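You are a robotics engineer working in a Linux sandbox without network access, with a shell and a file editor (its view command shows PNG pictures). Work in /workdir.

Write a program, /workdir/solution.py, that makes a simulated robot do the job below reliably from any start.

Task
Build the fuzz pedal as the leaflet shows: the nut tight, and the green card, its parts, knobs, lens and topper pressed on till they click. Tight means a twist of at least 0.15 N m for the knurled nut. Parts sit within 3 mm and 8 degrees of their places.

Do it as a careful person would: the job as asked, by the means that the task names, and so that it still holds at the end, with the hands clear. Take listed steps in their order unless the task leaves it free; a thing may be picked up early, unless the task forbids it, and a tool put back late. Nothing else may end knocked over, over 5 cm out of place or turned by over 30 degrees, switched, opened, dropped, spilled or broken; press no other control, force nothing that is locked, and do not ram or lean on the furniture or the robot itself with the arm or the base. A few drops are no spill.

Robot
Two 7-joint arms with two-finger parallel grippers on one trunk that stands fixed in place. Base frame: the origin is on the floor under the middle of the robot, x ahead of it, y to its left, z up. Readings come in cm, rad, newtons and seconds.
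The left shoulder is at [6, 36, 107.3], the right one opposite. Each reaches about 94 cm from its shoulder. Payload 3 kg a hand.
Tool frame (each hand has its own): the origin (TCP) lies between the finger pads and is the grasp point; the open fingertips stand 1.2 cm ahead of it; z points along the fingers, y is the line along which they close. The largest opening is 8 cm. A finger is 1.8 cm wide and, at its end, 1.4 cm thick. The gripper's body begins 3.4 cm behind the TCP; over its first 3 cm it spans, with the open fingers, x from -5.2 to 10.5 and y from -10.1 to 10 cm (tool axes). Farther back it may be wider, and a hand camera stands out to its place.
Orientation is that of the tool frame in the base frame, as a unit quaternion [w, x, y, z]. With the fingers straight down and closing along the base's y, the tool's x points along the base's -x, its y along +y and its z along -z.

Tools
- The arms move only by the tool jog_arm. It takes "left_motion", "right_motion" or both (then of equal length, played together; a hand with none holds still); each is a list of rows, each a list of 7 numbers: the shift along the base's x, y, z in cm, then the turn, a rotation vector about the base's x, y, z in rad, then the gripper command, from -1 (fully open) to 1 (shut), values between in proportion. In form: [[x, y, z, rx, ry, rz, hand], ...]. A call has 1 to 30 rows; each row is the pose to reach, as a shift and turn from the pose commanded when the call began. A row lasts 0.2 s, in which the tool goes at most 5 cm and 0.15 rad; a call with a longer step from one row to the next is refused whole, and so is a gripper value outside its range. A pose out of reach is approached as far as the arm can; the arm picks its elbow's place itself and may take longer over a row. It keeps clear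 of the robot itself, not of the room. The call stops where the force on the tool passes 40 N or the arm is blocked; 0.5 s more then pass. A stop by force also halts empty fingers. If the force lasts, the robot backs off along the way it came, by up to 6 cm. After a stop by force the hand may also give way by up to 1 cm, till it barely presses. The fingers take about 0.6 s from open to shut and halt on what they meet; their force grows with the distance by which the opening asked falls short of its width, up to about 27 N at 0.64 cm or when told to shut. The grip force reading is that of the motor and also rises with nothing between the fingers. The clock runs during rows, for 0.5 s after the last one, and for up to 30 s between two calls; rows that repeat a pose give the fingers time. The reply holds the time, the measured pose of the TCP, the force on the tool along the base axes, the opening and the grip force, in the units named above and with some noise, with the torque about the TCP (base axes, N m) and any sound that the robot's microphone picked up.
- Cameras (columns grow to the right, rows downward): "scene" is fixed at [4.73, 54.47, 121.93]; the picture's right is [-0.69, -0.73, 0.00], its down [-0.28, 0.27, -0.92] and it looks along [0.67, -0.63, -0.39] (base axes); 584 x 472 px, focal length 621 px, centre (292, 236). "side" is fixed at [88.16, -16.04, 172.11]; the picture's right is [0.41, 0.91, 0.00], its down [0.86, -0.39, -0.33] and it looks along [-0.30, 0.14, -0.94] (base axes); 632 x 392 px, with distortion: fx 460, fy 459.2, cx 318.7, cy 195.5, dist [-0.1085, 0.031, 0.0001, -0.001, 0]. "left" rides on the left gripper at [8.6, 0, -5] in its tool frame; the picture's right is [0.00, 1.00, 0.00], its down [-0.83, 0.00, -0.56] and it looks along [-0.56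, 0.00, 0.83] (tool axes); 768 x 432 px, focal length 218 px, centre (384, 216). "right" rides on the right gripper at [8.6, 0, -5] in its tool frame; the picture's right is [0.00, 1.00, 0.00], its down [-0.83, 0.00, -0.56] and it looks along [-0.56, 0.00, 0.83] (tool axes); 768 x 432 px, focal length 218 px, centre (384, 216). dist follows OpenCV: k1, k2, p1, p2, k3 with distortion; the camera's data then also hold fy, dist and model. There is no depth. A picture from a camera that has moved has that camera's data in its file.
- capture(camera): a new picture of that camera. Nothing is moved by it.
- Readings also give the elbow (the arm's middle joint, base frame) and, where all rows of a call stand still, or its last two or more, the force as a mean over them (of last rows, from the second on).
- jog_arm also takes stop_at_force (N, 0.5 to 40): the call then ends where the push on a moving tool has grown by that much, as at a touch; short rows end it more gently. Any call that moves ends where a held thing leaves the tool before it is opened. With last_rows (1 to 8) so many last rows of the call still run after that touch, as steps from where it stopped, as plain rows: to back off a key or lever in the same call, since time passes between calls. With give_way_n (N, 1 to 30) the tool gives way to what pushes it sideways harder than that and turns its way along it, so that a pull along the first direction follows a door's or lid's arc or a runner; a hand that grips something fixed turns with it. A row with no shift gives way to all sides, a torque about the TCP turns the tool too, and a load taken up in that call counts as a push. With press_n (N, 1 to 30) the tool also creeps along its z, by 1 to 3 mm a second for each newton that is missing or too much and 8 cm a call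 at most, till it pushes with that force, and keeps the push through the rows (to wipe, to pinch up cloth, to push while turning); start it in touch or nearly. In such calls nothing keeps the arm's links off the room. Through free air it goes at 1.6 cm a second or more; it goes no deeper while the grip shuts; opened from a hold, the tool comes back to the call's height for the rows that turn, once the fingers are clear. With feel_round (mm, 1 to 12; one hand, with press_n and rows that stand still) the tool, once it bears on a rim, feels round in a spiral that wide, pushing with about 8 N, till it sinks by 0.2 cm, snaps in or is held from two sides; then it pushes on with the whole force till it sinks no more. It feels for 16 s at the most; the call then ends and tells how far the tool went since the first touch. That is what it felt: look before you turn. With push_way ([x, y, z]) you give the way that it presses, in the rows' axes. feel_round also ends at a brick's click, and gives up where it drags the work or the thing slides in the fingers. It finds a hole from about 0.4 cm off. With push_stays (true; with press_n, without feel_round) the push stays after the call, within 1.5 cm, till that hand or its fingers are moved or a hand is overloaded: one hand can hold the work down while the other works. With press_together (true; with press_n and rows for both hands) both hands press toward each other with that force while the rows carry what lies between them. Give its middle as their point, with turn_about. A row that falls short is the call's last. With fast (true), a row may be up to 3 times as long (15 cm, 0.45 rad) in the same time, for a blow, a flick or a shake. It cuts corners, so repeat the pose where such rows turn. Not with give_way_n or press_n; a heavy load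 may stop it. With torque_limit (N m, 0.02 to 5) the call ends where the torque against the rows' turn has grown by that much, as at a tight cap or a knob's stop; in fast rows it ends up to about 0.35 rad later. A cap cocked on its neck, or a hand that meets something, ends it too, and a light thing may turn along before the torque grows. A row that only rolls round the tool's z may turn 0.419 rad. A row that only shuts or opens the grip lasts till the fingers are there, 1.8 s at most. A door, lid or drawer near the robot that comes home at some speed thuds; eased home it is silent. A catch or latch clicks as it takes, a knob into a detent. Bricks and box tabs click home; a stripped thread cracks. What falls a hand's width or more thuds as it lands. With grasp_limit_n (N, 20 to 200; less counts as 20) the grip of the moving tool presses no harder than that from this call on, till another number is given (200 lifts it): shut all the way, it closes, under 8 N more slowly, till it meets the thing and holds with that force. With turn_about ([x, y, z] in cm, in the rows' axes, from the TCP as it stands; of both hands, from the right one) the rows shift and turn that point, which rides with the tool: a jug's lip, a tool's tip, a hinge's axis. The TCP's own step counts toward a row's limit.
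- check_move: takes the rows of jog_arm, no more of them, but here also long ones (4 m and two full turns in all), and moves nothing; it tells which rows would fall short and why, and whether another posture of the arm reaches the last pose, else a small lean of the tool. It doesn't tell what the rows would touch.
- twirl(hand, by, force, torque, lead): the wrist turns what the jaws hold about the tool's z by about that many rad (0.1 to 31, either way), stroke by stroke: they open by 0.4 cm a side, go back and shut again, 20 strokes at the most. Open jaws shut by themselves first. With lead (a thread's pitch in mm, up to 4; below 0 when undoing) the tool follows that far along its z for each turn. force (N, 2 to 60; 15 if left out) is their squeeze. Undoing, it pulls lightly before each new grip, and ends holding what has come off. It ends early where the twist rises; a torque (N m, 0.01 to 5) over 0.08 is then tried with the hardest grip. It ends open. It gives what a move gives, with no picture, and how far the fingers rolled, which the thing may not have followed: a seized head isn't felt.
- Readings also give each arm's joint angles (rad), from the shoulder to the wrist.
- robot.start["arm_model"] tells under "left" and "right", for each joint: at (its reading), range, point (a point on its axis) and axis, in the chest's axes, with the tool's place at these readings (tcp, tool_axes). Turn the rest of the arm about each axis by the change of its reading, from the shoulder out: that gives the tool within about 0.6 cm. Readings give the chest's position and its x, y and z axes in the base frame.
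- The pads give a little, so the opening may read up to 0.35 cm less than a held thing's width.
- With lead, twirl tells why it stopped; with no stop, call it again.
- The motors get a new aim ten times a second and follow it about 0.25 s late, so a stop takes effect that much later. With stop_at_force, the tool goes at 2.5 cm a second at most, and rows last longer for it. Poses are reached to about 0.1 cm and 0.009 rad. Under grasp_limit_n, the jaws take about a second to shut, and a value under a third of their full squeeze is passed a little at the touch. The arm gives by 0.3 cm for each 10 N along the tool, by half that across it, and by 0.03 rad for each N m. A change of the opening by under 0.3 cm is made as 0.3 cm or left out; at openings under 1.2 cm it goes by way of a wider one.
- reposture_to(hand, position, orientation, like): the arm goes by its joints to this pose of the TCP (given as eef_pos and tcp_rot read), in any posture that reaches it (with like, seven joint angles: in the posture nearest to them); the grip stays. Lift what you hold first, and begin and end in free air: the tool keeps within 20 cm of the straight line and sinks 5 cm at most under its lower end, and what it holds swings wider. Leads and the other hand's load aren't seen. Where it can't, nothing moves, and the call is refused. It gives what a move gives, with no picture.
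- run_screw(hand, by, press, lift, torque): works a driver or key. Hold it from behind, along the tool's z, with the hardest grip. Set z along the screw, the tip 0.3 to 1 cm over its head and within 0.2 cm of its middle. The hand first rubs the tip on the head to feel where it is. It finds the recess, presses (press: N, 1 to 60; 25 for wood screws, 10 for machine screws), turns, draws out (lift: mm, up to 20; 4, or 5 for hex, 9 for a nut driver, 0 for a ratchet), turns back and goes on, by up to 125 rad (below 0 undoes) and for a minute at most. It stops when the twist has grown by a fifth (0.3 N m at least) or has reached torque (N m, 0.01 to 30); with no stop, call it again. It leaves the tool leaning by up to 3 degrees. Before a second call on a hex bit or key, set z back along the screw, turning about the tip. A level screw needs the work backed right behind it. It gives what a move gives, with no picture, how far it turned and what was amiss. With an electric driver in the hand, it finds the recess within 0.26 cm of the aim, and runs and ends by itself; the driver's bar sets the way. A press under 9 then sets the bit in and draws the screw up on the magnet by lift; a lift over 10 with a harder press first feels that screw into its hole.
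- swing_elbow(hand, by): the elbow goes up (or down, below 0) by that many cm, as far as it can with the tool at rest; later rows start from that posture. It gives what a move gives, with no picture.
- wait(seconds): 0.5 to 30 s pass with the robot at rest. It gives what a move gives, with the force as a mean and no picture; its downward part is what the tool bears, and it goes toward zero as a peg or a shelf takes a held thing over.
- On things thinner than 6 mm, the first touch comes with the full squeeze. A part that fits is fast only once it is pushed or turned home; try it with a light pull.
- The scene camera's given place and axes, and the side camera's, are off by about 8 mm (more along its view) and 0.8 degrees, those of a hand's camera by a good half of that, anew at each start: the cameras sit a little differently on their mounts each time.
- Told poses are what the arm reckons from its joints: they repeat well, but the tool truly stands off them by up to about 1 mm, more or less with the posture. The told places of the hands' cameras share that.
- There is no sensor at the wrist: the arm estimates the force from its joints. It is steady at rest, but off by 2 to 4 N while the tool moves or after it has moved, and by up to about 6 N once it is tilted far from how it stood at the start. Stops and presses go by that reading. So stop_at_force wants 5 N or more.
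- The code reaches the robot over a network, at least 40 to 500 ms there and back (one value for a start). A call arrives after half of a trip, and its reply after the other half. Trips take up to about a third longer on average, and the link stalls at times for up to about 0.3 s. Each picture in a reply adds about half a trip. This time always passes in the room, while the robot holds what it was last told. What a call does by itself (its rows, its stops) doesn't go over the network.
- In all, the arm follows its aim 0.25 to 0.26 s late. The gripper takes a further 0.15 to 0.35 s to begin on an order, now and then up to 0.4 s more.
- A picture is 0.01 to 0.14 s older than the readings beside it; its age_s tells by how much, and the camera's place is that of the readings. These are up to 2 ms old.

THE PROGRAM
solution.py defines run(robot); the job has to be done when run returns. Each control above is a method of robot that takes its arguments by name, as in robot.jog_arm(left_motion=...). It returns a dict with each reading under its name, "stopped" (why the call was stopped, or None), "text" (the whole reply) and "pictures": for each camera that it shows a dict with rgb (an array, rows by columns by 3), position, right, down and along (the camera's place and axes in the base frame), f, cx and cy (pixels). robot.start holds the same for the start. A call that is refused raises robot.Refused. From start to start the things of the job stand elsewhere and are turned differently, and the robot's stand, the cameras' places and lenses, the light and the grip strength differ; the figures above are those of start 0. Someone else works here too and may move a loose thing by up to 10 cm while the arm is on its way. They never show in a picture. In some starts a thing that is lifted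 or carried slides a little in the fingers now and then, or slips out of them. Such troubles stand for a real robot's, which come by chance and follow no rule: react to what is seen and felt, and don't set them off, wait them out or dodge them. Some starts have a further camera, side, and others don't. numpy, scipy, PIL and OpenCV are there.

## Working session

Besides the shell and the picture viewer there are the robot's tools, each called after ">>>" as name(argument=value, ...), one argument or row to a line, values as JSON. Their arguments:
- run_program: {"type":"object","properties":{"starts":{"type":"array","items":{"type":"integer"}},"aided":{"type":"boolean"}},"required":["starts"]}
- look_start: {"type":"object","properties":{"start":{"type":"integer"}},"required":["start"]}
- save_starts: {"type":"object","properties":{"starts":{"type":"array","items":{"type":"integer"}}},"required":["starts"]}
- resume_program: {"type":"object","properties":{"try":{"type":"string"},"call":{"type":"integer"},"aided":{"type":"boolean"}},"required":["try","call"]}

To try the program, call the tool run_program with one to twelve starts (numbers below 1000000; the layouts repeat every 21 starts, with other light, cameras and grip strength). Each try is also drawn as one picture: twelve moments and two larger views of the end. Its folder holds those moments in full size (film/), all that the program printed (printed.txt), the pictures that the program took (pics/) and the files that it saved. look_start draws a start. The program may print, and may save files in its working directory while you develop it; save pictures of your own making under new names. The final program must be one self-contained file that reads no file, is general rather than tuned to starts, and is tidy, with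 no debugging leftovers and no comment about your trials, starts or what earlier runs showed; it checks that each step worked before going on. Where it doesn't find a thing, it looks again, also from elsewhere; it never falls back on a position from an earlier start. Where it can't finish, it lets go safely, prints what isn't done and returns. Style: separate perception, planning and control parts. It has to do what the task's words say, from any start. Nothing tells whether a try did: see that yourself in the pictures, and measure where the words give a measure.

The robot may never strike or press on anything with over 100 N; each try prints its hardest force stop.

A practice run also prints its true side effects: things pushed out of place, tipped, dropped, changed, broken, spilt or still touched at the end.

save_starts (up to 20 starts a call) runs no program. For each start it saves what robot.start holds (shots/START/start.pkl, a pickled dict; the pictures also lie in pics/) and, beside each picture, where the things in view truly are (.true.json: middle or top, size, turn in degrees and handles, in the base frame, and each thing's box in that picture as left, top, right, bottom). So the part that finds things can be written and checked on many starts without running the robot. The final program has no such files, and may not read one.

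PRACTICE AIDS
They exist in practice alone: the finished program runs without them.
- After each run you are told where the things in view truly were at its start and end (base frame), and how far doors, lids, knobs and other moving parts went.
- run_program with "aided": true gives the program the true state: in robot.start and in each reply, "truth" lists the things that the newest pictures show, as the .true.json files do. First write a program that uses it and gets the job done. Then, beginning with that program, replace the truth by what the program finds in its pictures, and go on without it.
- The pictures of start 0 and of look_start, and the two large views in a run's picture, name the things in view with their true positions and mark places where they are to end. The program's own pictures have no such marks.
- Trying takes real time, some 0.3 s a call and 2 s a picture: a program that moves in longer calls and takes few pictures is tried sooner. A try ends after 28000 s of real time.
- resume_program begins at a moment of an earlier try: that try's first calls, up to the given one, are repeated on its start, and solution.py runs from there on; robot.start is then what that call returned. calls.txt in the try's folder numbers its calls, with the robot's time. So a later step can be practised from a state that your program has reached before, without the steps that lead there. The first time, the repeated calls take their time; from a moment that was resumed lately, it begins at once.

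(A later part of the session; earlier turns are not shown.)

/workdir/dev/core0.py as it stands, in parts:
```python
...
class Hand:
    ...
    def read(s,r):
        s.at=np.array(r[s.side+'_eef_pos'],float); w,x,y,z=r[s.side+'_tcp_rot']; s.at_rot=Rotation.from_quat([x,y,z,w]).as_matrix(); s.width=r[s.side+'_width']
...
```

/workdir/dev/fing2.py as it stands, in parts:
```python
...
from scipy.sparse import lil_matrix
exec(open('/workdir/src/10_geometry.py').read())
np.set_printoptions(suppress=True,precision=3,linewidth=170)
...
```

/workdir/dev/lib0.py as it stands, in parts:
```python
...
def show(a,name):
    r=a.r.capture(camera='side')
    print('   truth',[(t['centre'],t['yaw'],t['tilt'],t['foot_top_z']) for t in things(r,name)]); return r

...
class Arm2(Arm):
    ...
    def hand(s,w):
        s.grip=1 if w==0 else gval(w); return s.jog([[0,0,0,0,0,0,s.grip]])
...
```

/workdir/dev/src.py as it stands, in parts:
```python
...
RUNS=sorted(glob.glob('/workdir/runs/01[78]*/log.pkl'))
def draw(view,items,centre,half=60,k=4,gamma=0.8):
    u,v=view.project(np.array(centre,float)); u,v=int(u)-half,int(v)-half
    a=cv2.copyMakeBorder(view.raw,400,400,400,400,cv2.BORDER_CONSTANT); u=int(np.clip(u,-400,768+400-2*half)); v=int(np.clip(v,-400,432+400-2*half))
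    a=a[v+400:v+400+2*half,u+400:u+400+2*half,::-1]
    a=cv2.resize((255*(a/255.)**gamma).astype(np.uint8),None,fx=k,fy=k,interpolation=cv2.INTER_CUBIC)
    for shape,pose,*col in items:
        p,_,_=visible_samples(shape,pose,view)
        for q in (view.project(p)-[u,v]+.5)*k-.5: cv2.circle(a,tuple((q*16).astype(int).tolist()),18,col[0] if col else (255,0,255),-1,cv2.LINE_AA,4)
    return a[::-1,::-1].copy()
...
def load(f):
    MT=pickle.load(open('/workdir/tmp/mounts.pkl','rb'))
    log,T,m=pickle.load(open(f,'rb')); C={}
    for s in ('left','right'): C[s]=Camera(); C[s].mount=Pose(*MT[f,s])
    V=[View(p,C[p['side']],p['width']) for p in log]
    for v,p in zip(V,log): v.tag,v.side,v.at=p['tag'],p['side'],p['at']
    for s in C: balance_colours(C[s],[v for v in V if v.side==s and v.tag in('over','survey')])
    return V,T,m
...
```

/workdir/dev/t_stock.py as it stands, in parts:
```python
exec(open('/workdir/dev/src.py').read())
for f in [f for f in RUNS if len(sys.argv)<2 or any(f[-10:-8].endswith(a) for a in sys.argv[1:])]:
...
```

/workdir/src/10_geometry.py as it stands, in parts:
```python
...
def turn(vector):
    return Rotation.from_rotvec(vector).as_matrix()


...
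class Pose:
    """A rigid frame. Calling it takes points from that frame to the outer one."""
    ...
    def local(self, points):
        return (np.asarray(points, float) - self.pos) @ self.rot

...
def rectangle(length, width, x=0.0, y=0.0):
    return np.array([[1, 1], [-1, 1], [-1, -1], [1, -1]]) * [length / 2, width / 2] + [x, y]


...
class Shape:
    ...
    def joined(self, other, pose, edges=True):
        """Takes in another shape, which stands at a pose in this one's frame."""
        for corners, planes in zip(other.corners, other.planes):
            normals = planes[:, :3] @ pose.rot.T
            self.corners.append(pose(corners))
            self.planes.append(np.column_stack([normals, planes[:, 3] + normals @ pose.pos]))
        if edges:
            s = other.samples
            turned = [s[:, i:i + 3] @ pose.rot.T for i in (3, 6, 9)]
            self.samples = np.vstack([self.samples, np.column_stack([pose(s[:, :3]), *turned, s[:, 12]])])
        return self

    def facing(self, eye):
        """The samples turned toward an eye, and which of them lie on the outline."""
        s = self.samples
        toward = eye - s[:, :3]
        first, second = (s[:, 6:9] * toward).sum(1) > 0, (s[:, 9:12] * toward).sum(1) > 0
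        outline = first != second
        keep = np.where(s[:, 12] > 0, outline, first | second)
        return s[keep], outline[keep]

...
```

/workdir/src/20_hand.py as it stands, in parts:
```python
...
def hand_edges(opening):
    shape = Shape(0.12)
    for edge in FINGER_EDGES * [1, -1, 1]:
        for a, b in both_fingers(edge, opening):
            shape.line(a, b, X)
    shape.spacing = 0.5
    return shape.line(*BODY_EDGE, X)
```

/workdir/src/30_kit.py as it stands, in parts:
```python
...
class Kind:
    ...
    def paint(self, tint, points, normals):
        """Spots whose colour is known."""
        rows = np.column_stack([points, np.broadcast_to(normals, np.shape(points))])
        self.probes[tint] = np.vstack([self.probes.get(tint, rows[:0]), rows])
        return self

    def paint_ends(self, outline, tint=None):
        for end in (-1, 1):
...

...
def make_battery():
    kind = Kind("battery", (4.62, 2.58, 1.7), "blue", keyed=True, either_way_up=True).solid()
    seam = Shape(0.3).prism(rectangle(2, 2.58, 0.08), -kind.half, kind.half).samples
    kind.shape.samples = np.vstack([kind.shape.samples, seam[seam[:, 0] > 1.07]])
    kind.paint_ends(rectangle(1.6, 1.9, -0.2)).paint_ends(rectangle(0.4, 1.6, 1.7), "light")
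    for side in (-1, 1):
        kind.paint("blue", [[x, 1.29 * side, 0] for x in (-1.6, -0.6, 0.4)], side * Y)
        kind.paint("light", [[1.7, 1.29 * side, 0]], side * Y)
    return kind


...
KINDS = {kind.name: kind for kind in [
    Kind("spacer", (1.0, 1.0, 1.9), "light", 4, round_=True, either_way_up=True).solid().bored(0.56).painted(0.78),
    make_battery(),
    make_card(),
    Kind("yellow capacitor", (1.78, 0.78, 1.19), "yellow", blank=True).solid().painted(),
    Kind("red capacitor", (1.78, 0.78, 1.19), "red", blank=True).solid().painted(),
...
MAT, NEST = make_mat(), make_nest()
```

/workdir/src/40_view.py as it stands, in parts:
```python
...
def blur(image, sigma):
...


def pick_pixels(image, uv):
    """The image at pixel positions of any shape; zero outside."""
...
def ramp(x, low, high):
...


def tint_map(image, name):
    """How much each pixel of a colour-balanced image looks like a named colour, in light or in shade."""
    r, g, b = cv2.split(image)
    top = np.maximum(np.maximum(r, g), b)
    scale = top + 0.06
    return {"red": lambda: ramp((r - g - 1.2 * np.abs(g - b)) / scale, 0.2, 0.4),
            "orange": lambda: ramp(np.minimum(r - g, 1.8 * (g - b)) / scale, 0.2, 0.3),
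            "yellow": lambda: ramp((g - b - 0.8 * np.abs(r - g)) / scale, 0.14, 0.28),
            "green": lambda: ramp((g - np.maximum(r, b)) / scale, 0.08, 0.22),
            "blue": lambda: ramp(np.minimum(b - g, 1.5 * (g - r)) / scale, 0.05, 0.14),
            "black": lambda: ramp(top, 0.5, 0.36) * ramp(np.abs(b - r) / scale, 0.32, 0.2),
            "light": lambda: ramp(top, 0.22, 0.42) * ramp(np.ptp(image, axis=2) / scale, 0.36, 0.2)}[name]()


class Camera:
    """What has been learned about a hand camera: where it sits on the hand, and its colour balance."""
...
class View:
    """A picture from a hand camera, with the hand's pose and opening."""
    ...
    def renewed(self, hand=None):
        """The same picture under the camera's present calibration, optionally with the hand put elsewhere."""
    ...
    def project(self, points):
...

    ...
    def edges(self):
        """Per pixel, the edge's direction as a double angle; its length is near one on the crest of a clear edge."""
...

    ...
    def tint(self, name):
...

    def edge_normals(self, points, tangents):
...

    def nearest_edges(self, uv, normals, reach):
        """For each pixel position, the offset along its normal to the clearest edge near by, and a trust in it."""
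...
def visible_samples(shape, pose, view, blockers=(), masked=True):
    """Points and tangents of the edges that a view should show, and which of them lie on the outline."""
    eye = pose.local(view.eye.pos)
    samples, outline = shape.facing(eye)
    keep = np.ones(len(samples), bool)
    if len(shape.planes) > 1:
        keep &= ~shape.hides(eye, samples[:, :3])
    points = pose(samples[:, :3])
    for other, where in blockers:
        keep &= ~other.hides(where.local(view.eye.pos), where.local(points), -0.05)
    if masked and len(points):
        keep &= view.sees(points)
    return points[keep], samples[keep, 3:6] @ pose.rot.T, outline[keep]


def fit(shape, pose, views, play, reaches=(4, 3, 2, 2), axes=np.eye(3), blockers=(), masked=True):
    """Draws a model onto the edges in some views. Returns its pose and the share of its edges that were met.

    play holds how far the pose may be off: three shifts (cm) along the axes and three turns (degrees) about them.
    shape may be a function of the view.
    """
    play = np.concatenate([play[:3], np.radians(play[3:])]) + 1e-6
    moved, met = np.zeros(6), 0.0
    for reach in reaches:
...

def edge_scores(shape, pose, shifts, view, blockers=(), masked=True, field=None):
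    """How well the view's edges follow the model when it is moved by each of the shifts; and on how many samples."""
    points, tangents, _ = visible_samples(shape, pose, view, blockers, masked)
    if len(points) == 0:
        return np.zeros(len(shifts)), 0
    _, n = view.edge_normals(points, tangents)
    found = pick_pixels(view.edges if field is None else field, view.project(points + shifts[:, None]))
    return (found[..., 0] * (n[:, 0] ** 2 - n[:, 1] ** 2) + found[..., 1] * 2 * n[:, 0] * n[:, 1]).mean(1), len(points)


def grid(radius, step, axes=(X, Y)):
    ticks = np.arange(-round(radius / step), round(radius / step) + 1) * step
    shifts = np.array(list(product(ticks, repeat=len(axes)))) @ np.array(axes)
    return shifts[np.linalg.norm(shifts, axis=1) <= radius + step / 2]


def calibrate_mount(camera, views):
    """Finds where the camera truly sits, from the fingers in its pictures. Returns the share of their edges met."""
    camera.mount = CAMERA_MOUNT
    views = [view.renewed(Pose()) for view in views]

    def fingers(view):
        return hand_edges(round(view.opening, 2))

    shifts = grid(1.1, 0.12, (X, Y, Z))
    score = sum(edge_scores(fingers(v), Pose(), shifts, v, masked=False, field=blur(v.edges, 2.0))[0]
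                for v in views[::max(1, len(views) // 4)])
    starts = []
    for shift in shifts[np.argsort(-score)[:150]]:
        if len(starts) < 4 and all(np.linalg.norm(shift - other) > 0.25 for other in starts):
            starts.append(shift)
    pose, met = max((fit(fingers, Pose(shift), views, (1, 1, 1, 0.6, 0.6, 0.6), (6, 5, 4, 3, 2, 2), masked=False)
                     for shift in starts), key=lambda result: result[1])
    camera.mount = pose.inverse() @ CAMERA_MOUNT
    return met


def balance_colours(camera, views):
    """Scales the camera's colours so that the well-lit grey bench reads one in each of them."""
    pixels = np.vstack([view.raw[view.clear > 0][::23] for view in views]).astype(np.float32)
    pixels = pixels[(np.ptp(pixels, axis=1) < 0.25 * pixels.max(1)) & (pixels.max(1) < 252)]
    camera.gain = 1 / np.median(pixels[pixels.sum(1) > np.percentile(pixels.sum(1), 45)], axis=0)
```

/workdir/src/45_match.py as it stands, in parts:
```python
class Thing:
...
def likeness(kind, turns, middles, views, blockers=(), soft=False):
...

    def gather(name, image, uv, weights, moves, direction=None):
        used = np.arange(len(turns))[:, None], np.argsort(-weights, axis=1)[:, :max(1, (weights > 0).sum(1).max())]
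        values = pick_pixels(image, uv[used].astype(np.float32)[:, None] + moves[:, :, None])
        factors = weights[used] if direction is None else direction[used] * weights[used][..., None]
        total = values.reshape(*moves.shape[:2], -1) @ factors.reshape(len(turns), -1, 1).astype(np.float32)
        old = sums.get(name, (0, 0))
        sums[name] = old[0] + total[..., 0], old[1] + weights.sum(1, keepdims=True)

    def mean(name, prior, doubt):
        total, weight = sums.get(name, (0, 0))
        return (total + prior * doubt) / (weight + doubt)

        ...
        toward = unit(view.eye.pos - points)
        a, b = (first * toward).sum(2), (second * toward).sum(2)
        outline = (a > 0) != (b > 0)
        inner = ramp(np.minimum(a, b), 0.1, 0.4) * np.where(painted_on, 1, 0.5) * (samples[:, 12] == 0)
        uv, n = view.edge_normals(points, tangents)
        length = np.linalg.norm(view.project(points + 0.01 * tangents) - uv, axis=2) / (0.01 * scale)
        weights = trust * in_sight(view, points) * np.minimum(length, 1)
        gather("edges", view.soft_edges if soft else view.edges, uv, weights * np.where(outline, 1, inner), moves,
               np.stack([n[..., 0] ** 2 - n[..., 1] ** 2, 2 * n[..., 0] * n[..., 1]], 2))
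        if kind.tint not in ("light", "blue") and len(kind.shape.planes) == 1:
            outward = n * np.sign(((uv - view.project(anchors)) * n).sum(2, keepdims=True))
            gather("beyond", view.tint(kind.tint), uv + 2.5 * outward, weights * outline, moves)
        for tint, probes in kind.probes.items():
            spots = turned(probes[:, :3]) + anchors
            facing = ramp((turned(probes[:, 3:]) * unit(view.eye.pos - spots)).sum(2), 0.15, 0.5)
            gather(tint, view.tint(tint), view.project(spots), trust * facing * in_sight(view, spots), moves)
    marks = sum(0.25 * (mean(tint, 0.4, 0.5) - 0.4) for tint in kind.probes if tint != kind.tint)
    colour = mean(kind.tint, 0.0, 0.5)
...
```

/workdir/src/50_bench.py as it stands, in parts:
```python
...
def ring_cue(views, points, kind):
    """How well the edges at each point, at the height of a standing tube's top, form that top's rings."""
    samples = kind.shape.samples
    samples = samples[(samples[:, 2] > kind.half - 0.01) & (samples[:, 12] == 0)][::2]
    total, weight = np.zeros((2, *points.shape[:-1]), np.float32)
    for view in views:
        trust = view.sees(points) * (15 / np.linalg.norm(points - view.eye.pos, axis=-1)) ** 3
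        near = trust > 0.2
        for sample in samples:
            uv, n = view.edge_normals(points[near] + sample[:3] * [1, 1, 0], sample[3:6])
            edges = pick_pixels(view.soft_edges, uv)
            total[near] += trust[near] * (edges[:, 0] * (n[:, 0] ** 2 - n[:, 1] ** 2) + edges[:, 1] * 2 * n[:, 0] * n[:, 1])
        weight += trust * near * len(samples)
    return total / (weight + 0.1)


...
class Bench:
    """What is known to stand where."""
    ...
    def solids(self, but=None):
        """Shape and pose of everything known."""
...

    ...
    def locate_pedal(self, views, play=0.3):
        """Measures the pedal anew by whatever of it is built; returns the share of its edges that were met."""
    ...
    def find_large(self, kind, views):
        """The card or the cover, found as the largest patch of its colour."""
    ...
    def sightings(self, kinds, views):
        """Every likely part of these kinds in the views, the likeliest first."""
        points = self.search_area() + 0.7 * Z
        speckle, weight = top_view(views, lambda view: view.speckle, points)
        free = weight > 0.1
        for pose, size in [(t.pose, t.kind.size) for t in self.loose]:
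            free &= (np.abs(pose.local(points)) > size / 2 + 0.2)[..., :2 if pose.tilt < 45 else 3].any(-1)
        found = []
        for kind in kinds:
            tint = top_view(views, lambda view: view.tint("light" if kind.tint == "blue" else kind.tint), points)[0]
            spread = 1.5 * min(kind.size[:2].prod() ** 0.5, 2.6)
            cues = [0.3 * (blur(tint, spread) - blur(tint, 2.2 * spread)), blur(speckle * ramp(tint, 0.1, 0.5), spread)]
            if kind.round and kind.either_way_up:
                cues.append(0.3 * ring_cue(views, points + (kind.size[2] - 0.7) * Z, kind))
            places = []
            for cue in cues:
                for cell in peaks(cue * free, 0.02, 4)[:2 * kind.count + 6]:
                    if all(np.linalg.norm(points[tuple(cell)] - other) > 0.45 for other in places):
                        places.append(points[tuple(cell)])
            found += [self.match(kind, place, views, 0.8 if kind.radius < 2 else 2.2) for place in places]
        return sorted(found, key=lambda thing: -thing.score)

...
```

```bash
cd /workdir && python - <<'E'
s=open('src/40_view.py').read()
a=s.index('def fit('); b=s.index('def edge_scores')
s=s[:a]+'''def measure_edges(shape, pose, view, reach, blockers=(), masked=True):
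    """For each visible sample: its point, how its picture moves with it, the offset to the edge found, and a trust."""
    points, tangents = visible_samples(shape, pose, view, blockers, masked)
    uv, normals = view.edge_normals(points, tangents)
    q = view.eye.local(points)
    pull = np.column_stack([normals, -(normals * q[:, :2]).sum(1) / q[:, 2]]) * view.focal / q[:, 2:]
    return (points, pull @ view.eye.rot.T, *view.nearest_edges(uv, normals, reach))


def robust_step(rows, offsets, trusts, reach, play, moved):
    """The change that best explains the offsets, outliers aside, and the share of the edges that it meets."""
    rows, offsets, trusts = np.vstack(rows), np.concatenate(offsets), np.concatenate(trusts)
    step, width = np.zeros(len(play)), 0.3 * reach
    for _ in range(5):
        weights = 0.3 * trusts / (1 + ((offsets - rows @ step) / width) ** 2) ** 1.5 / width ** 2
        step = np.linalg.solve(rows.T @ (rows * weights[:, None]) + np.diag(play ** -2),
                               rows.T @ (weights * offsets) - moved / play ** 2)
    return step, float(np.sum(trusts * np.exp(-0.5 * ((offsets - rows @ step) / 0.8) ** 2)) / (len(trusts) + 1))


def fit(shape, pose, views, play, reaches=(4, 3, 2, 2), axes=np.eye(3), blockers=(), masked=True):
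    """Draws a model onto the edges in some views. Returns its pose and the share of its edges that were met.

    play holds how far the pose may be off: three shifts (cm) along the axes and three turns (degrees) about them.
    shape may be a function of the view.
    """
    play = np.concatenate([play[:3], np.radians(play[3:])]) + 1e-6
    moved, met = np.zeros(6), 0.0
    for reach in reaches:
        points, pulls, offsets, trusts = zip(*(
            measure_edges(shape(view) if callable(shape) else shape, pose, view, reach, blockers, masked) for view in views))
        rows = [np.hstack([pull @ axes, np.cross(p - pose.pos, pull) @ axes]) for p, pull in zip(points, pulls)]
        step, met = robust_step(rows, offsets, trusts, reach, play, moved)
        moved += step
        pose = Pose(pose.pos + axes @ step[:3], turn(axes @ step[3:]) @ pose.rot)
    return pose, met


'''+s[b:]
s=s.replace('''should show, and which of them lie on the outline."""
    eye = pose.local(view.eye.pos)
    samples, outline = shape.facing(eye)''','''should show."""
    eye = pose.local(view.eye.pos)
    samples = shape.facing(eye)''').replace("    if masked and len(points):","    if masked:").replace(" @ pose.rot.T, outline[keep]"," @ pose.rot.T")
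a=s.index('def edge_scores'); b=s.index('def grid')
s=s[:a]+'''def edge_scores(shape, pose, shifts, view, field, masked=True):
    """How well a field of edges follows the model when it is moved by each of the shifts."""
    points, tangents = visible_samples(shape, pose, view, masked=masked)
    directions = doubled(view.edge_normals(points, tangents)[1])
    return (pick_pixels(field, view.project(points + shifts[:, None])) * directions).sum((1, 2)) / (len(points) + 1)


'''+s[b:]
s=s.replace('''def tint_map(''','''def doubled(normals):
    """Directions as double angles, which makes opposite ones equal."""
    return np.stack([normals[..., 0] ** 2 - normals[..., 1] ** 2, 2 * normals[..., 0] * normals[..., 1]], -1)


def tint_map(''')
s=s.replace('''    score = sum(edge_scores(fingers(v), Pose(), shifts, v, masked=False, field=blur(v.edges, 2.0))[0]
                for v in views[::max(1, len(views) // 4)])''','''    score = sum(edge_scores(fingers(v), Pose(), shifts, v, blur(v.edges, 2.0), masked=False)
                for v in views[::max(1, len(views) // 4)])''')
s=s.replace('''def balance_colours''','''def refine_mount(camera, views, solids):
    """Refines the camera's place on the hand by the fingers and by things that stand level at known heights."""
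    play = np.array([0.5, 0.5, 0.5, 0.02, 0.02, 0.02] + [0.5, 0.5, 0.05] * len(solids))
    shapes, poses = map(list, zip(*solids))
    moved = np.zeros(len(play))
    for reach in (5, 4, 3, 2, 2):
        rows, offsets, trusts = [], [], []
        for view in views:
            view.eye = view.hand @ camera.mount
            for i, (shape, pose) in enumerate([*zip(shapes, poses), (hand_edges(round(view.opening, 2)), view.hand)]):
                on_bench = i < len(solids)
                others = [solid for j, solid in enumerate(zip(shapes, poses)) if j != i and on_bench]
                points, pull, offset, trust = measure_edges(shape, pose, view, reach, others, masked=on_bench)
                row = np.zeros((len(points), len(play)))
                row[:, :6] = -np.hstack([pull @ view.hand.rot, np.cross(points - view.eye.pos, pull) @ view.hand.rot])
                if on_bench:
                    row[:, 6 + 3 * i:9 + 3 * i] = np.column_stack([pull[:, :2], np.cross(points - pose.pos, pull)[:, 2]])
                rows.append(row)
                offsets.append(offset)
                trusts.append(trust)
        step, _ = robust_step(rows, offsets, trusts, reach, play, moved)
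        moved += step
        camera.mount = Pose(camera.mount.pos + step[:3], turn(step[3:6]) @ camera.mount.rot)
        poses = [Pose(pose.pos + [dx, dy, 0], turn(angle * Z) @ pose.rot)
                 for pose, (dx, dy, angle) in zip(poses, step[6:].reshape(-1, 3))]


def balance_colours''')
s=s.replace('''            "black":''','''            "navy": lambda: ramp((g - r) / scale, 0.17, 0.23) * ramp((b - g) / scale, 0.1, 0.18),
            "black":''')
open('src/40_view.py','w').write(s)
s=open('src/10_geometry.py').read()
s=s.replace('''"""The samples turned toward an eye, and which of them lie on the outline."""''','''"""The samples turned toward an eye."""''').replace('''        outline = first != second
        keep = np.where(s[:, 12] > 0, outline, first | second)
        return s[keep], outline[keep]''','''        return s[np.where(s[:, 12] > 0, first != second, first | second)]''')
open('src/10_geometry.py','w').write(s)
s=open('src/45_match.py').read()
s=s.replace('''moves,
               np.stack([n[..., 0] ** 2 - n[..., 1] ** 2, 2 * n[..., 0] * n[..., 1]], 2))''','''moves, doubled(n))''')
open('src/45_match.py','w').write(s)
s=open('src/50_bench.py').read()
s=s.replace('''            edges = pick_pixels(view.soft_edges, uv)
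            total[near] += trust[near] * (edges[:, 0] * (n[:, 0] ** 2 - n[:, 1] ** 2) + edges[:, 1] * 2 * n[:, 0] * n[:, 1])
''','''            total[near] += trust[near] * (pick_pixels(view.soft_edges, uv) * doubled(n)).sum(1)
''')
s=s.replace('''view.tint("light" if kind.tint == "blue" else kind.tint)''','''view.tint("navy" if "navy" in kind.probes else kind.tint)''')
s=s.replace("0.8 if kind.radius < 2 else 2.2","0.8 if kind.radius < 2 else 1.4")
open('src/50_bench.py','w').write(s)
s=open('src/30_kit.py').read()
s=s.replace('''"light")
    for side in (-1, 1):
        kind.paint("blue"''','''"light")
    kind.paint_ends(rectangle(1.6, 1.9, -0.2), "navy")
    for side in (-1, 1):
        kind.paint("blue"''')
open('src/30_kit.py','w').write(s)
s=open('dev/src.py').read()
s=s.replace("p,_,_=visible","p,_=visible")
open('dev/src.py','w').write(s)
E
cat > dev/mounts.py <<'E'
exec(open('/workdir/dev/src.py').read())
MT={}
for f in RUNS:
    log,T,m=pickle.load(open(f,'rb')); line=f[-10:-8]
    for s in ('left','right'):
        C=Camera(); t0=time.time()
        V=[View(p,C,p['width']) for p in log if p['side']==s and p['tag'] in('over','survey')]
        met=calibrate_mount(C,V); m0=C.mount; balance_colours(C,V); V=[v.renewed() for v in V]
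        B=Bench(fit(MAT,Pose(m),V,(1,1,0,0,0,2),(8,5,3,2))[0]); B.locate_pedal(V[1:])
        for n in ('cover','card'):
            th=B.find_large(KINDS[n],V[1:])
            if th.score>.2: B.loose.append(th)
        refine_mount(C,V,B.solids()); MT[f,s]=(C.mount.pos,C.mount.rot)
        # consistency on the turned views
        out=[]
        for mount in (m0,C.mount):
            C.mount=mount; W=[View(p,C,p['width']) for p in log if p['side']==s and p['tag']=='turn']
            sh,po=(NEST,Pose(m)) if s=='right' else [(t.kind.shape,t.pose) for t in B.loose if t.kind.name=='card'][0]
            po,_=fit(sh,po,W,(.3,.3,0,0,0,2),(5,4,3,2))
            P=np.array([fit(sh,po,[w],(.3,.3,0,0,0,2),(4,3,2,2))[0].pos for w in W]); out.append(np.sqrt(P.var(0).sum()))
        line+=f' | {s[0]} {len(B.loose)} d{(C.mount.pos-m0.pos).round(2)} {np.degrees(Rotation.from_matrix(C.mount.rot@m0.rot.T).as_rotvec()).round(1)} spread {out[0]:.3f}->{out[1]:.3f}'
    print(line)
pickle.dump(MT,open('/workdir/tmp/mounts.pkl','wb'))
E
time python dev/mounts.py
```

```text
10 | l 2 d[-0.    0.01 -0.  ] [-0.  0.  0.] spread 0.016->0.017 | r 2 d[0.01 0.   0.02] [ 0.  -0.1  0. ] spread 0.033->0.013
t8 | l 2 d[ 0.01 -0.03  0.02] [-0.1 -0.2 -0.1] spread 0.044->0.022 | r 2 d[ 0.01 -0.02  0.03] [ 0.  -0.2 -0.1] spread 0.036->0.012
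42 | l 2 d[-0.01  0.01  0.01] [-0.1  0.   0.1] spread 0.013->0.033 | r 2 d[0.01 0.   0.01] [-0.1 -0.1  0.1] spread 0.039->0.043
43 | l 2 d[-0.   -0.   -0.01] [ 0.  0. -0.] spread 0.063->0.053 | r 2 d[-0.   -0.01 -0.  ] [-0.  0. -0.] spread 0.018->0.017
44 | l 2 d[-0.02 -0.04 -0.03] [ 0.   0.2 -0.2] spread 0.020->0.022 | r 1 d[-0.01  0.03  0.01] [ 0.1 -0.   0.1] spread 0.033->0.042
47 | l 2 d[0.05 0.05 0.2 ] [ 0.4 -1.1  0.2] spread 0.215->0.049 | r 2 d[ 0.01 -0.   -0.01] [-0. -0. -0.] spread 0.031->0.029
48 | l 2 d[ 0.   -0.    0.01] [-0. -0. -0.] spread 0.032->0.024 | r 2 d[-0.    0.    0.01] [ 0. -0.  0.] spread 0.017->0.015
51 | l 2 d[ 0. -0.  0.] [-0. -0. -0.] spread 0.048->0.042 | r 2 d[-0.   -0.   -0.02] [-0.   0.1 -0. ] spread 0.013->0.031
54 | l 2 d[0.   0.   0.02] [ 0.  -0.1  0. ] spread 0.069->0.050 | r 1 d[-0.01 -0.01 -0.03] [-0.   0.2 -0. ] spread 0.030->0.015
55 | l 2 d[-0.    0.   -0.01] [-0.   0.1  0. ] spread 0.023->0.037 | r 2 d[-0.    0.01 -0.01] [0.  0.1 0. ] spread 0.024->0.030
56 | l 2 d[-0.03  0.02 -0.03] [0.  0.3 0.1] spread 0.047->0.031 | r 2 d[-0.01  0.01 -0.02] [0.  0.2 0. ] spread 0.023->0.046
57 | l 2 d[-0. -0. -0.] [-0.  0. -0.] spread 0.022->0.022 | r 1 d[-0.01  0.01 -0.03] [0.  0.2 0. ] spread 0.018->0.034
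58 | l 2 d[ 0.09 -0.01  0.24] [-0.3 -1.4  0.1] spread 0.198->0.017 | r 2 d[-0.03  0.04 -0.11] [0.3 0.6 0.2] spread 0.103->0.033
59 | l 2 d[-0.02 -0.02 -0.02] [-0.   0.2 -0.1] spread 0.016->0.015 | r 2 d[0.   0.   0.01] [-0.  -0.1  0. ] spread 0.045->0.034
real	0m44.023s
user	0m52.666s
sys	0m0.547s
```

```bash
cd /workdir
export OMP_NUM_THREADS=1 OPENBLAS_NUM_THREADS=1; (python dev/t_stock.py 10 t8 42 43 44 47 48 > tmp/o1.txt 2>&1 & python dev/t_stock.py 51 54 55 56 57 58 59 > tmp/o2.txt 2>&1; wait); cat tmp/o1.txt tmp/o2.txt
```

```text
10 32s
    BAD topper [  9.9 -26.5   0.5] s0.64 d13.44 tilt 0/0 yaw -63
    BAD chip [-3.2 39.9 -0.6] s0.23 d11.14 tilt 180/0 yaw -5  low [(0.23, 'chip'), (0.37, 'knob'), (0.42, 'knob')] missing []
    MISS chip [ 10.4 -17.    0.4] t0[('chip', 0.28)]
t8 26s
    BAD topper [  6.  -27.7   0.5] s0.77 d14.09 tilt 0/0 yaw -17  low [(0.4, 'red capacitor'), (0.47, 'spacer'), (0.5, 'battery')] missing []
42 27s
    BAD spacer [-12.6 -22.5  -0.5] s0.35 d11.39 tilt 90/90 yaw 119  low [(0.35, 'spacer'), (0.44, 'spacer'), (0.59, 'knob')] missing []
    MISS board spacer [11.1 20.  -0.1] t0[('spacer', 0.35)]
43 25s  low [(0.4, 'chip'), (0.52, 'knob'), (0.53, 'yellow capacitor')] missing []
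44 26s  low [(0.29, 'knob'), (0.41, 'chip'), (0.45, 'spacer')] missing []
47 27s  low [(0.25, 'chip'), (0.49, 'yellow capacitor'), (0.5, 'spacer')] missing []
48 28s  low [(0.38, 'chip'), (0.4, 'spacer'), (0.42, 'knob')] missing []
51 28s
    BAD battery [10.6 25.3  0.9] s0.47 d0.38 tilt 23/23 yaw 4
    BAD spacer [-12.5 -38.4  -0.5] s0.26 d20.59 tilt 90/0 yaw 56  low [(0.26, 'spacer'), (0.31, 'chip'), (0.47, 'battery')] missing []
    MISS board spacer [11.1 20.4 -0.1] t0[('spacer', 0.24)]
54 30s
    BAD red capacitor [ 6.9 10.7  0.9] s0.24 d15.91 tilt 90/0 yaw 13  low [(0.24, 'red capacitor'), (0.32, 'chip'), (0.36, 'spacer')] missing []
    MISS film capacitor [ 12.3 -13.8  -0.1] t90[('yellow capacitor', -0.28), ('red capacitor', 0.14)]
55 28s  low [(0.42, 'chip'), (0.55, 'spacer'), (0.55, 'topper')] missing []
56 25s  low [(0.32, 'spacer'), (0.41, 'spacer'), (0.42, 'knob')] missing []
57 24s  low [(0.25, 'yellow capacitor'), (0.53, 'chip'), (0.54, 'spacer')] missing []
58 25s
    BAD spacer [-12.6  -1.6  -0.5] s0.47 d10.16 tilt 90/90 yaw -139  low [(0.35, 'chip'), (0.47, 'spacer'), (0.48, 'yellow capacitor')] missing ['knob']
    MISS board spacer [12.8 31.4 -0.5] t90[('spacer', 0.44)]
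    MISS pedal knob [-12.7 -18.2  -0.1] t90[('knob', 0.14)]
59 25s  low [(0.17, 'knob'), (0.19, 'chip'), (0.37, 'knob')] missing []
```

```bash
cd /workdir && python - <<'E'
s=open('src/45_match.py').read()
a=s.index('    def gather('); b=s.index('    def mean(')
s=s[:a]+'''    def gather(name, image, uv, weights, moves, directions=None):
        used = np.arange(len(turns))[:, None], np.argsort(-weights, axis=1)[:, :max(1, (weights > 0).sum(1).max())]
        values = pick_pixels(image, uv[used].astype(np.float32)[:, None] + moves[:, :, None])
        weights, weight = weights[used][..., None].astype(np.float32), weights.sum(1, keepdims=True)
        if directions is None:
            total = (values @ weights)[..., 0]
        else:  # edges that run only one way, as along a line, count for less
            directions = directions[used].astype(np.float32)
            values = values[..., 0] * directions[:, None, :, 0] + values[..., 1] * directions[:, None, :, 1]
            centred = directions - (directions * weights).sum(1, keepdims=True) / (weight[..., None] + 1e-6)
            total = (values @ weights)[..., 0] - 0.6 * np.linalg.norm(values @ (centred * weights), axis=2)
        old = sums.get(name, (0, 0))
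        sums[name] = old[0] + total, old[1] + weight

'''+s[b:]
open('src/45_match.py','w').write(s)
E
export OMP_NUM_THREADS=1 OPENBLAS_NUM_THREADS=1; (python dev/t_stock.py 10 t8 42 43 44 47 48 > tmp/o1.txt 2>&1 & python dev/t_stock.py 51 54 55 56 57 58 59 > tmp/o2.txt 2>&1; wait); cat tmp/o1.txt tmp/o2.txt | grep -v topper.\\[
```

```text
10 33s
    MISS chip [ 10.4 -17.    0.4] t0[('chip', 0.22)]
t8 27s
42 28s  low [(0.29, 'spacer'), (0.37, 'spacer'), (0.53, 'knob')] missing []
43 27s  low [(0.36, 'chip'), (0.46, 'yellow capacitor'), (0.47, 'knob')] missing []
44 25s  low [(0.23, 'knob'), (0.38, 'chip'), (0.41, 'spacer')] missing []
47 26s  low [(0.21, 'chip'), (0.45, 'spacer'), (0.46, 'topper')] missing []
48 28s  low [(0.33, 'chip'), (0.36, 'spacer'), (0.38, 'spacer')] missing []
51 29s
    BAD battery [10.6 25.3  0.9] s0.43 d0.38 tilt 23/23 yaw 4  low [(0.19, 'spacer'), (0.28, 'chip'), (0.43, 'battery')] missing []
54 31s
    BAD red capacitor [ 6.9 10.7  0.9] s0.17 d15.91 tilt 90/0 yaw 13  low [(0.17, 'red capacitor'), (0.27, 'chip'), (0.3, 'spacer')] missing []
    MISS film capacitor [ 12.3 -13.8  -0.1] t90[('yellow capacitor', -0.29), ('red capacitor', 0.11)]
55 30s  low [(0.4, 'chip'), (0.51, 'spacer'), (0.51, 'topper')] missing []
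56 26s  low [(0.28, 'spacer'), (0.37, 'spacer'), (0.37, 'spacer')] missing []
57 23s  low [(0.21, 'yellow capacitor'), (0.47, 'chip'), (0.47, 'spacer')] missing []
58 25s  low [(0.29, 'chip'), (0.35, 'spacer'), (0.46, 'spacer')] missing ['knob']
    MISS pedal knob [-12.7 -18.2  -0.1] t90[('knob', 0.07)]
59 25s  low [(0.35, 'knob'), (0.35, 'spacer'), (0.4, 'spacer')] missing ['chip', 'knob']
    MISS chip [ 12.5 -13.9  -0.6] t90[('chip', 0.12)]
    MISS pedal knob [-12.5  -1.8  -0.1] t90[('knob', 0.05)]
```

```bash
cd /workdir && grep -n -i -B3 -A2 "twirl" runs/012_start3/calls.txt | cut -c1-260 | head -40; grep -n -i "twirl\|twist\|rolled" runs/012_start3/printed.txt | cut -c1-420 | head -12; grep -h -i "feel\|felt" runs/01[0-5]*/printed.txt | cut -c1-330 | head -8
```

```text
281-281 449.4 s jog_arm
282-282 449.7 s capture
283-283 450.0 s capture
284:284 478.4 s twirl
285-285 478.6 s capture
286-286 479.0 s capture
287:287 507.2 s twirl
288-288 507.5 s capture
289:289 536.2 s twirl
290-290 536.5 s capture
291:291 564.7 s twirl
292-292 565.0 s capture
293:293 593.5 s twirl
294-294 593.7 s capture
295:295 622.0 s twirl
296-296 622.2 s capture
297:297 636.2 s twirl
298-298 636.5 s capture
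299-299 636.9 s capture
1:twirl t 478.4 p [55.07 -6.99 82.08] F [-0.6  1.   0. ] w 3.93 g 0.1 | ['heard: snap', 'fingers rolled: 6.283', 'strokes: 4'] ['heard']
4:twirl t 507.2 p [55.11 -7.   82.03] F [-0.9  1.4 -0.2] w 3.93 g 0.1 | ['fingers rolled: 6.283', 'strokes: 4'] []
7:twirl t 536.2 p [55.2  -7.   82.05] F [-0.4  2.  -1.6] w 3.91 g 0.1 | ['fingers rolled: 6.283', 'strokes: 4'] []
10:twirl t 564.7 p [55.23 -7.   82.04] F [-1.5  1.2  0.3] w 3.91 g 0.0 | ['fingers rolled: 6.283', 'strokes: 4'] []
13:twirl t 593.5 p [55.2  -6.99 82.04] F [-0.1  1.3 -0.3] w 3.89 g 0.1 | ['fingers rolled: 6.283', 'strokes: 4'] []
16:twirl t 622.0 p [55.17 -7.01 82.04] F [-0.4  1.5 -0.8] w 3.95 g 0.1 | ['fingers rolled: 6.283', 'strokes: 4'] []
19:twirl t 636.2 p [55.19 -7.   82.03] F [ 0.   0.6 -0.4] w 3.84 g 0.1 | ['fingers rolled: 0.471', 'strokes: 2', 'stopped: the twist at the wrist rose to the torque asked for'] []
20:     [-0.17, 0.09, 0.15] stopped: the twist at the wrist rose to the torque asked for
feel t 246.5 p [56.95 -8.97 80.38] F [-1.9  1.3  1.5] w 1.72 g 22.4 | ['the right tool went since the first touch: [-0.25, -0.28, -0.62]', 'stopped in row 6 (right hand): it sank and bears again, or is held from two sides; the commanded pose is now the measured one'] []
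feel t 323.5 p [59.62 -8.82 80.11] F [2.8 5.3 9.3] w 0.71 g 21.7 | ['the right tool went since the first touch: [0.02, -0.2, -0.3]'] []
feel t 393.6 p [59.22 -6.84 79.54] F [ 1.2 -2.3  0.7] w 5.8 g 21.7 | ['the left tool went since the first touch: [-0.11, 0.19, -0.42]', 'stopped in row 6 (left hand): it sank and bears again, or is held from two sides; the commanded pose is now the measured one'] []
feel t 449.4 p [55.12 -6.87 82.12] F [-1.   0.7  0.3] w 2.52 g 21.6 | ['the right tool went since the first touch: [0.03, 0.09, -0.08]', 'heard: pop', 'stopped in row 6 (right hand): it sank and bears again, or is held from two sides; the commanded pose is now the measured one'] ['heard']
feel t 705.8 p [63.92 -8.4  82.15] F [1.2 2.2 1. ] w 1.83 g 21.8 | ['the right tool went since the first touch: [-0.13, -0.05, 0.02]', 'stopped in row 6 (right hand): it sank and bears again, or is held from two sides; the commanded pose is now the measured one'] []
feel t 127.4 p [62.01  5.8  78.95] F [1.  2.  5.9] w 0.7 g 34.8 | ['the right tool went since the first touch: [-0.28, 0.14, -0.11]'] []
```

```bash
cd /workdir && sed -n 1,200p dev/lib0.py | cut -c1-260 | head -90; head -c 2500 runs/012_start3/printed.txt
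```

```text
import numpy as np, time, cv2, os
from scipy.spatial.transform import Rotation as Rot
DOWN=np.array([[-1.,0,0],[0,1,0],[0,0,-1]])
def Rx(a): return Rot.from_rotvec([a,0,0]).as_matrix()
def Ry(a): return Rot.from_rotvec([0,a,0]).as_matrix()
def Rz(a): return Rot.from_rotvec([0,0,a]).as_matrix()
def qmat(q): return Rot.from_quat([q[1],q[2],q[3],q[0]]).as_matrix()
rad=np.radians
class Arm:
    def __init__(s,robot,side,st):
        s.r=robot;s.side=side;s.st=st;s.grip=-1.0
    @property
    def p(s): return np.array(s.st['last'][s.side+'_eef_pos'],float)
    @property
    def R(s): return qmat(s.st['last'][s.side+'_tcp_rot'])
    @property
    def F(s): return np.array(s.st['last'][s.side+'_wrist_force'],float)
    @property
    def w(s): return s.st['last'][s.side+'_width']
    def note(s,r):
        s.st['last']={**s.st['last'],**r}; return r
    def jog(s,rows,**k):
        return s.note(s.r.jog_arm(**{s.side+'_motion':[[float(x) for x in r] for r in rows]},**k))
    def move(s,p=None,R=None,grip=None,step=3.0,hold=0,**k):
        p=s.p if p is None else np.array(p,float); R=s.R if R is None else R
        if grip is not None: s.grip=grip
        d=p-s.p; rv=Rot.from_matrix(R@s.R.T).as_rotvec()
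        n=int(max(1,np.ceil(np.linalg.norm(d)/step),np.ceil(np.linalg.norm(rv)/0.14)))
        if n+hold>30:
            s.move(s.p+d/2,Rot.from_rotvec(rv/2).as_matrix()@s.R,step=step,**k); return s.move(p,R,step=step,hold=hold,**k)
        rows=[[*(d*i/n),*(rv*i/n),s.grip] for i in range(1,n+1)]
        r=s.jog(rows+[rows[-1]]*hold,**k)
        return r
    def shot(s):
        r=s.r.capture(camera=s.side); return r['pictures'][s.side]
    def cam_at(s,c,R,**k):
        return s.move(np.array(c)-R@np.array([8.6,0,-5]),R,**k)
def arms(robot):
    st={'last':dict(robot.start)}
    return Arm(robot,'left',st),Arm(robot,'right',st)
def brief(a,r,tag=''):
    ex=[l for l in r['text'].split('\n') if not l.startswith(('time','left_','right_','chest','left joints','right joints','truth'))]
    ex=[e[:170] for e in ex if not e.startswith('stops so far')]
    print(tag,'t',r['time'],'p',a.p,'F',a.F,'w',a.w,'g',r[a.side+'_gripper_force'],'|',ex,[k for k in r if 'sound' in k or 'hear' in k])
def gval(w): return float(np.clip(1-w/4,-1,1))
def settle(a,p,R,n=3,tag=''):
    for i in range(n):
        e=np.array(p)-a.p; rv=Rot.from_matrix(R@a.R.T).as_rotvec()
        if tag: print(tag,'err',e.round(2),np.degrees(rv).round(2))
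        if np.abs(e).max()<0.025: break
        a.jog([[*e,*rv,a.grip]]*2)
def things(r,name): return [t for t in r['truth'] if name in t['name']]
def show(a,name):
    r=a.r.capture(camera='side')
    print('   truth',[(t['centre'],t['yaw'],t['tilt'],t['foot_top_z']) for t in things(r,name)]); return r

def tool(yaw,pitch=0): return Rz(rad(yaw))@Ry(rad(pitch))@DOWN
class Arm2(Arm):
    def sync(s): s.cp=s.p.copy(); s.cR=s.R.copy()
    def go(s,p=None,R=None,grip=None,step=3.0,hold=0,**k):
        if not hasattr(s,'cp'): s.sync()
        p=s.cp if p is None else np.array(p,float); R=s.cR if R is None else R
        if grip is not None: s.grip=grip
        d=p-s.cp; rv=Rot.from_matrix(R@s.cR.T).as_rotvec()
        n=int(max(1,np.ceil(np.linalg.norm(d)/step),np.ceil(np.linalg.norm(rv)/0.14)))
        if n+hold>30:
            s.go(s.cp+d/2,Rot.from_rotvec(rv/2).as_matrix()@s.cR,step=step,**k); return s.go(p,R,step=step,hold=hold,**k)
        rows=[[*(d*i/n),*(rv*i/n),s.grip] for i in range(1,n+1)]
        r=s.jog(rows+[rows[-1]]*hold,**k); s.cp,s.cR=p,R
        if r['stopped']: s.sync()
        return r
    def hand(s,w):
        s.grip=1 if w==0 else gval(w); return s.jog([[0,0,0,0,0,0,s.grip]])
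    def press(s,f,n=6,**k):
        r=s.jog([[0,0,0,0,0,0,s.grip]]*n,press_n=f,**k); s.sync(); return r
    def up(s,h):
        R=s.cR; s.go(s.cp+[0,0,h],hold=1); s.sync()
def arms2(robot):
    st={'last':dict(robot.start)}
    if 'left_eef_pos' not in st['last']: st['last']=robot.wait(seconds=0.5)
    return Arm2(robot,'left',st),Arm2(robot,'right',st)
twirl t 478.4 p [55.07 -6.99 82.08] F [-0.6  1.   0. ] w 3.93 g 0.1 | ['heard: snap', 'fingers rolled: 6.283', 'strokes: 4'] ['heard']
     [-0.26, -0.07, -0.04] strokes: 4
   truth [([55.1, -7.0, 81.2], -90.0, 0, [80.8, 81.6])]
twirl t 507.2 p [55.11 -7.   82.03] F [-0.9  1.4 -0.2] w 3.93 g 0.1 | ['fingers rolled: 6.283', 'strokes: 4'] []
     [-0.24, -0.08, 0.04] strokes: 4
   truth [([55.1, -7.0, 81.1], -91.0, 0, [80.7, 81.5])]
twirl t 536.2 p [55.2  -7.   82.05] F [-0.4  2.  -1.6] w 3.91 g 0.1 | ['fingers rolled: 6.283', 'strokes: 4'] []
     [-0.21, 0.0, 0.07] strokes: 4
   truth [([55.2, -7.0, 81.0], -90.0, 0, [80.6, 81.4])]
twirl t 564.7 p [55.23 -7.   82.04] F [-1.5  1.2  0.3] w 3.91 g 0.0 | ['fingers rolled: 6.283', 'strokes: 4'] []
     [-0.12, -0.09, -0.06] strokes: 4
   truth [([55.2, -7.0, 80.9], -89.0, 0, [80.5, 81.3])]
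twirl t 593.5 p [55.2  -6.99 82.04] F [-0.1  1.3 -0.3] w 3.89 g 0.1 | ['fingers rolled: 6.283', 'strokes: 4'] []
     [-0.14, 0.0, 0.01] strokes: 4
   truth [([55.1, -7.0, 80.8], -88.0, 0, [80.4, 81.2])]
twirl t 622.0 p [55.17 -7.01 82.04] F [-0.4  1.5 -0.8] w 3.95 g 0.1 | ['fingers rolled: 6.283', 'strokes: 4'] []
     [-0.28, -0.01, 0.04] strokes: 4
   truth [([55.2, -7.0, 80.7], -82.0, 0, [80.3, 81.1])]
twirl t 636.2 p [55.19 -7.   82.03] F [ 0.   0.6 -0.4] w 3.84 g 0.1 | ['fingers rolled: 0.471', 'strokes: 2', 'stopped: the twist at the wrist rose to the torque asked for'] []
     [-0.17, 0.09, 0.15] stopped: the twist at the wrist rose to the torque asked for
   truth [([55.2, -7.0, 80.7], -106.0, 0, [80.3, 81.1])]
at t 646.6 p [ 64.31 -34.72  77.92] F [-0.6 -0.1 -0.7] w 3.23 g 0.1 | [] []
shut t 648.4 p [ 64.3  -34.73  77.93] F [-0.4 -0.1 -0.8] w 1.83 g 22.5 | [] []
down t 657.9 p [63.95 -5.53 82.32] F [-0.1  1.   2. ] w 0.0 g 15.4 | [] []
   truth [([62.7, -26.2, 76.9], -66.0, 90, [75.8, 78.0]), ([58.5, -34.7, 76.7], 85.0, 0, [76.0, 77.5]), ([51.5, -31.1, 76.7], 23.0, 0, [76.0, 77.5])]
   truth [([62.7, -26.2, 76.9], -66.0, 90, [75.8, 78.0]), ([58.5, -34.7, 76.7], 85.0, 0, [76.0, 77.5]), ([51.5, -31.1, 76.7], 23.0, 0, [76.0, 77.5])]
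touch t 668.3 p [64.05 -5.5  82.78] F [-0.4  2.  -0.3] w 0.0 g 17.2 | [] []
press8 t 670.2 p [64.06 -5.49 82.33] F [-2.7  0.   8.4] w 0.0 g 17.6 | [] []
press13 t 672.2 p [64.08 -5.47 82.32] F [-4.9 -1.1 12.6] w 0.0 g 17.3 | [] []
press18 t 674.2 p [64.09 -5.46 82.31] F [-5.  -0.6 17.8] w 0.0 g 17.7 | [] []
press23 t 676.2 p [64.09 -5.45 82.31] F [-7.5 -2.  23.7] w 0.0 g 17.0 | [] []
press28
```

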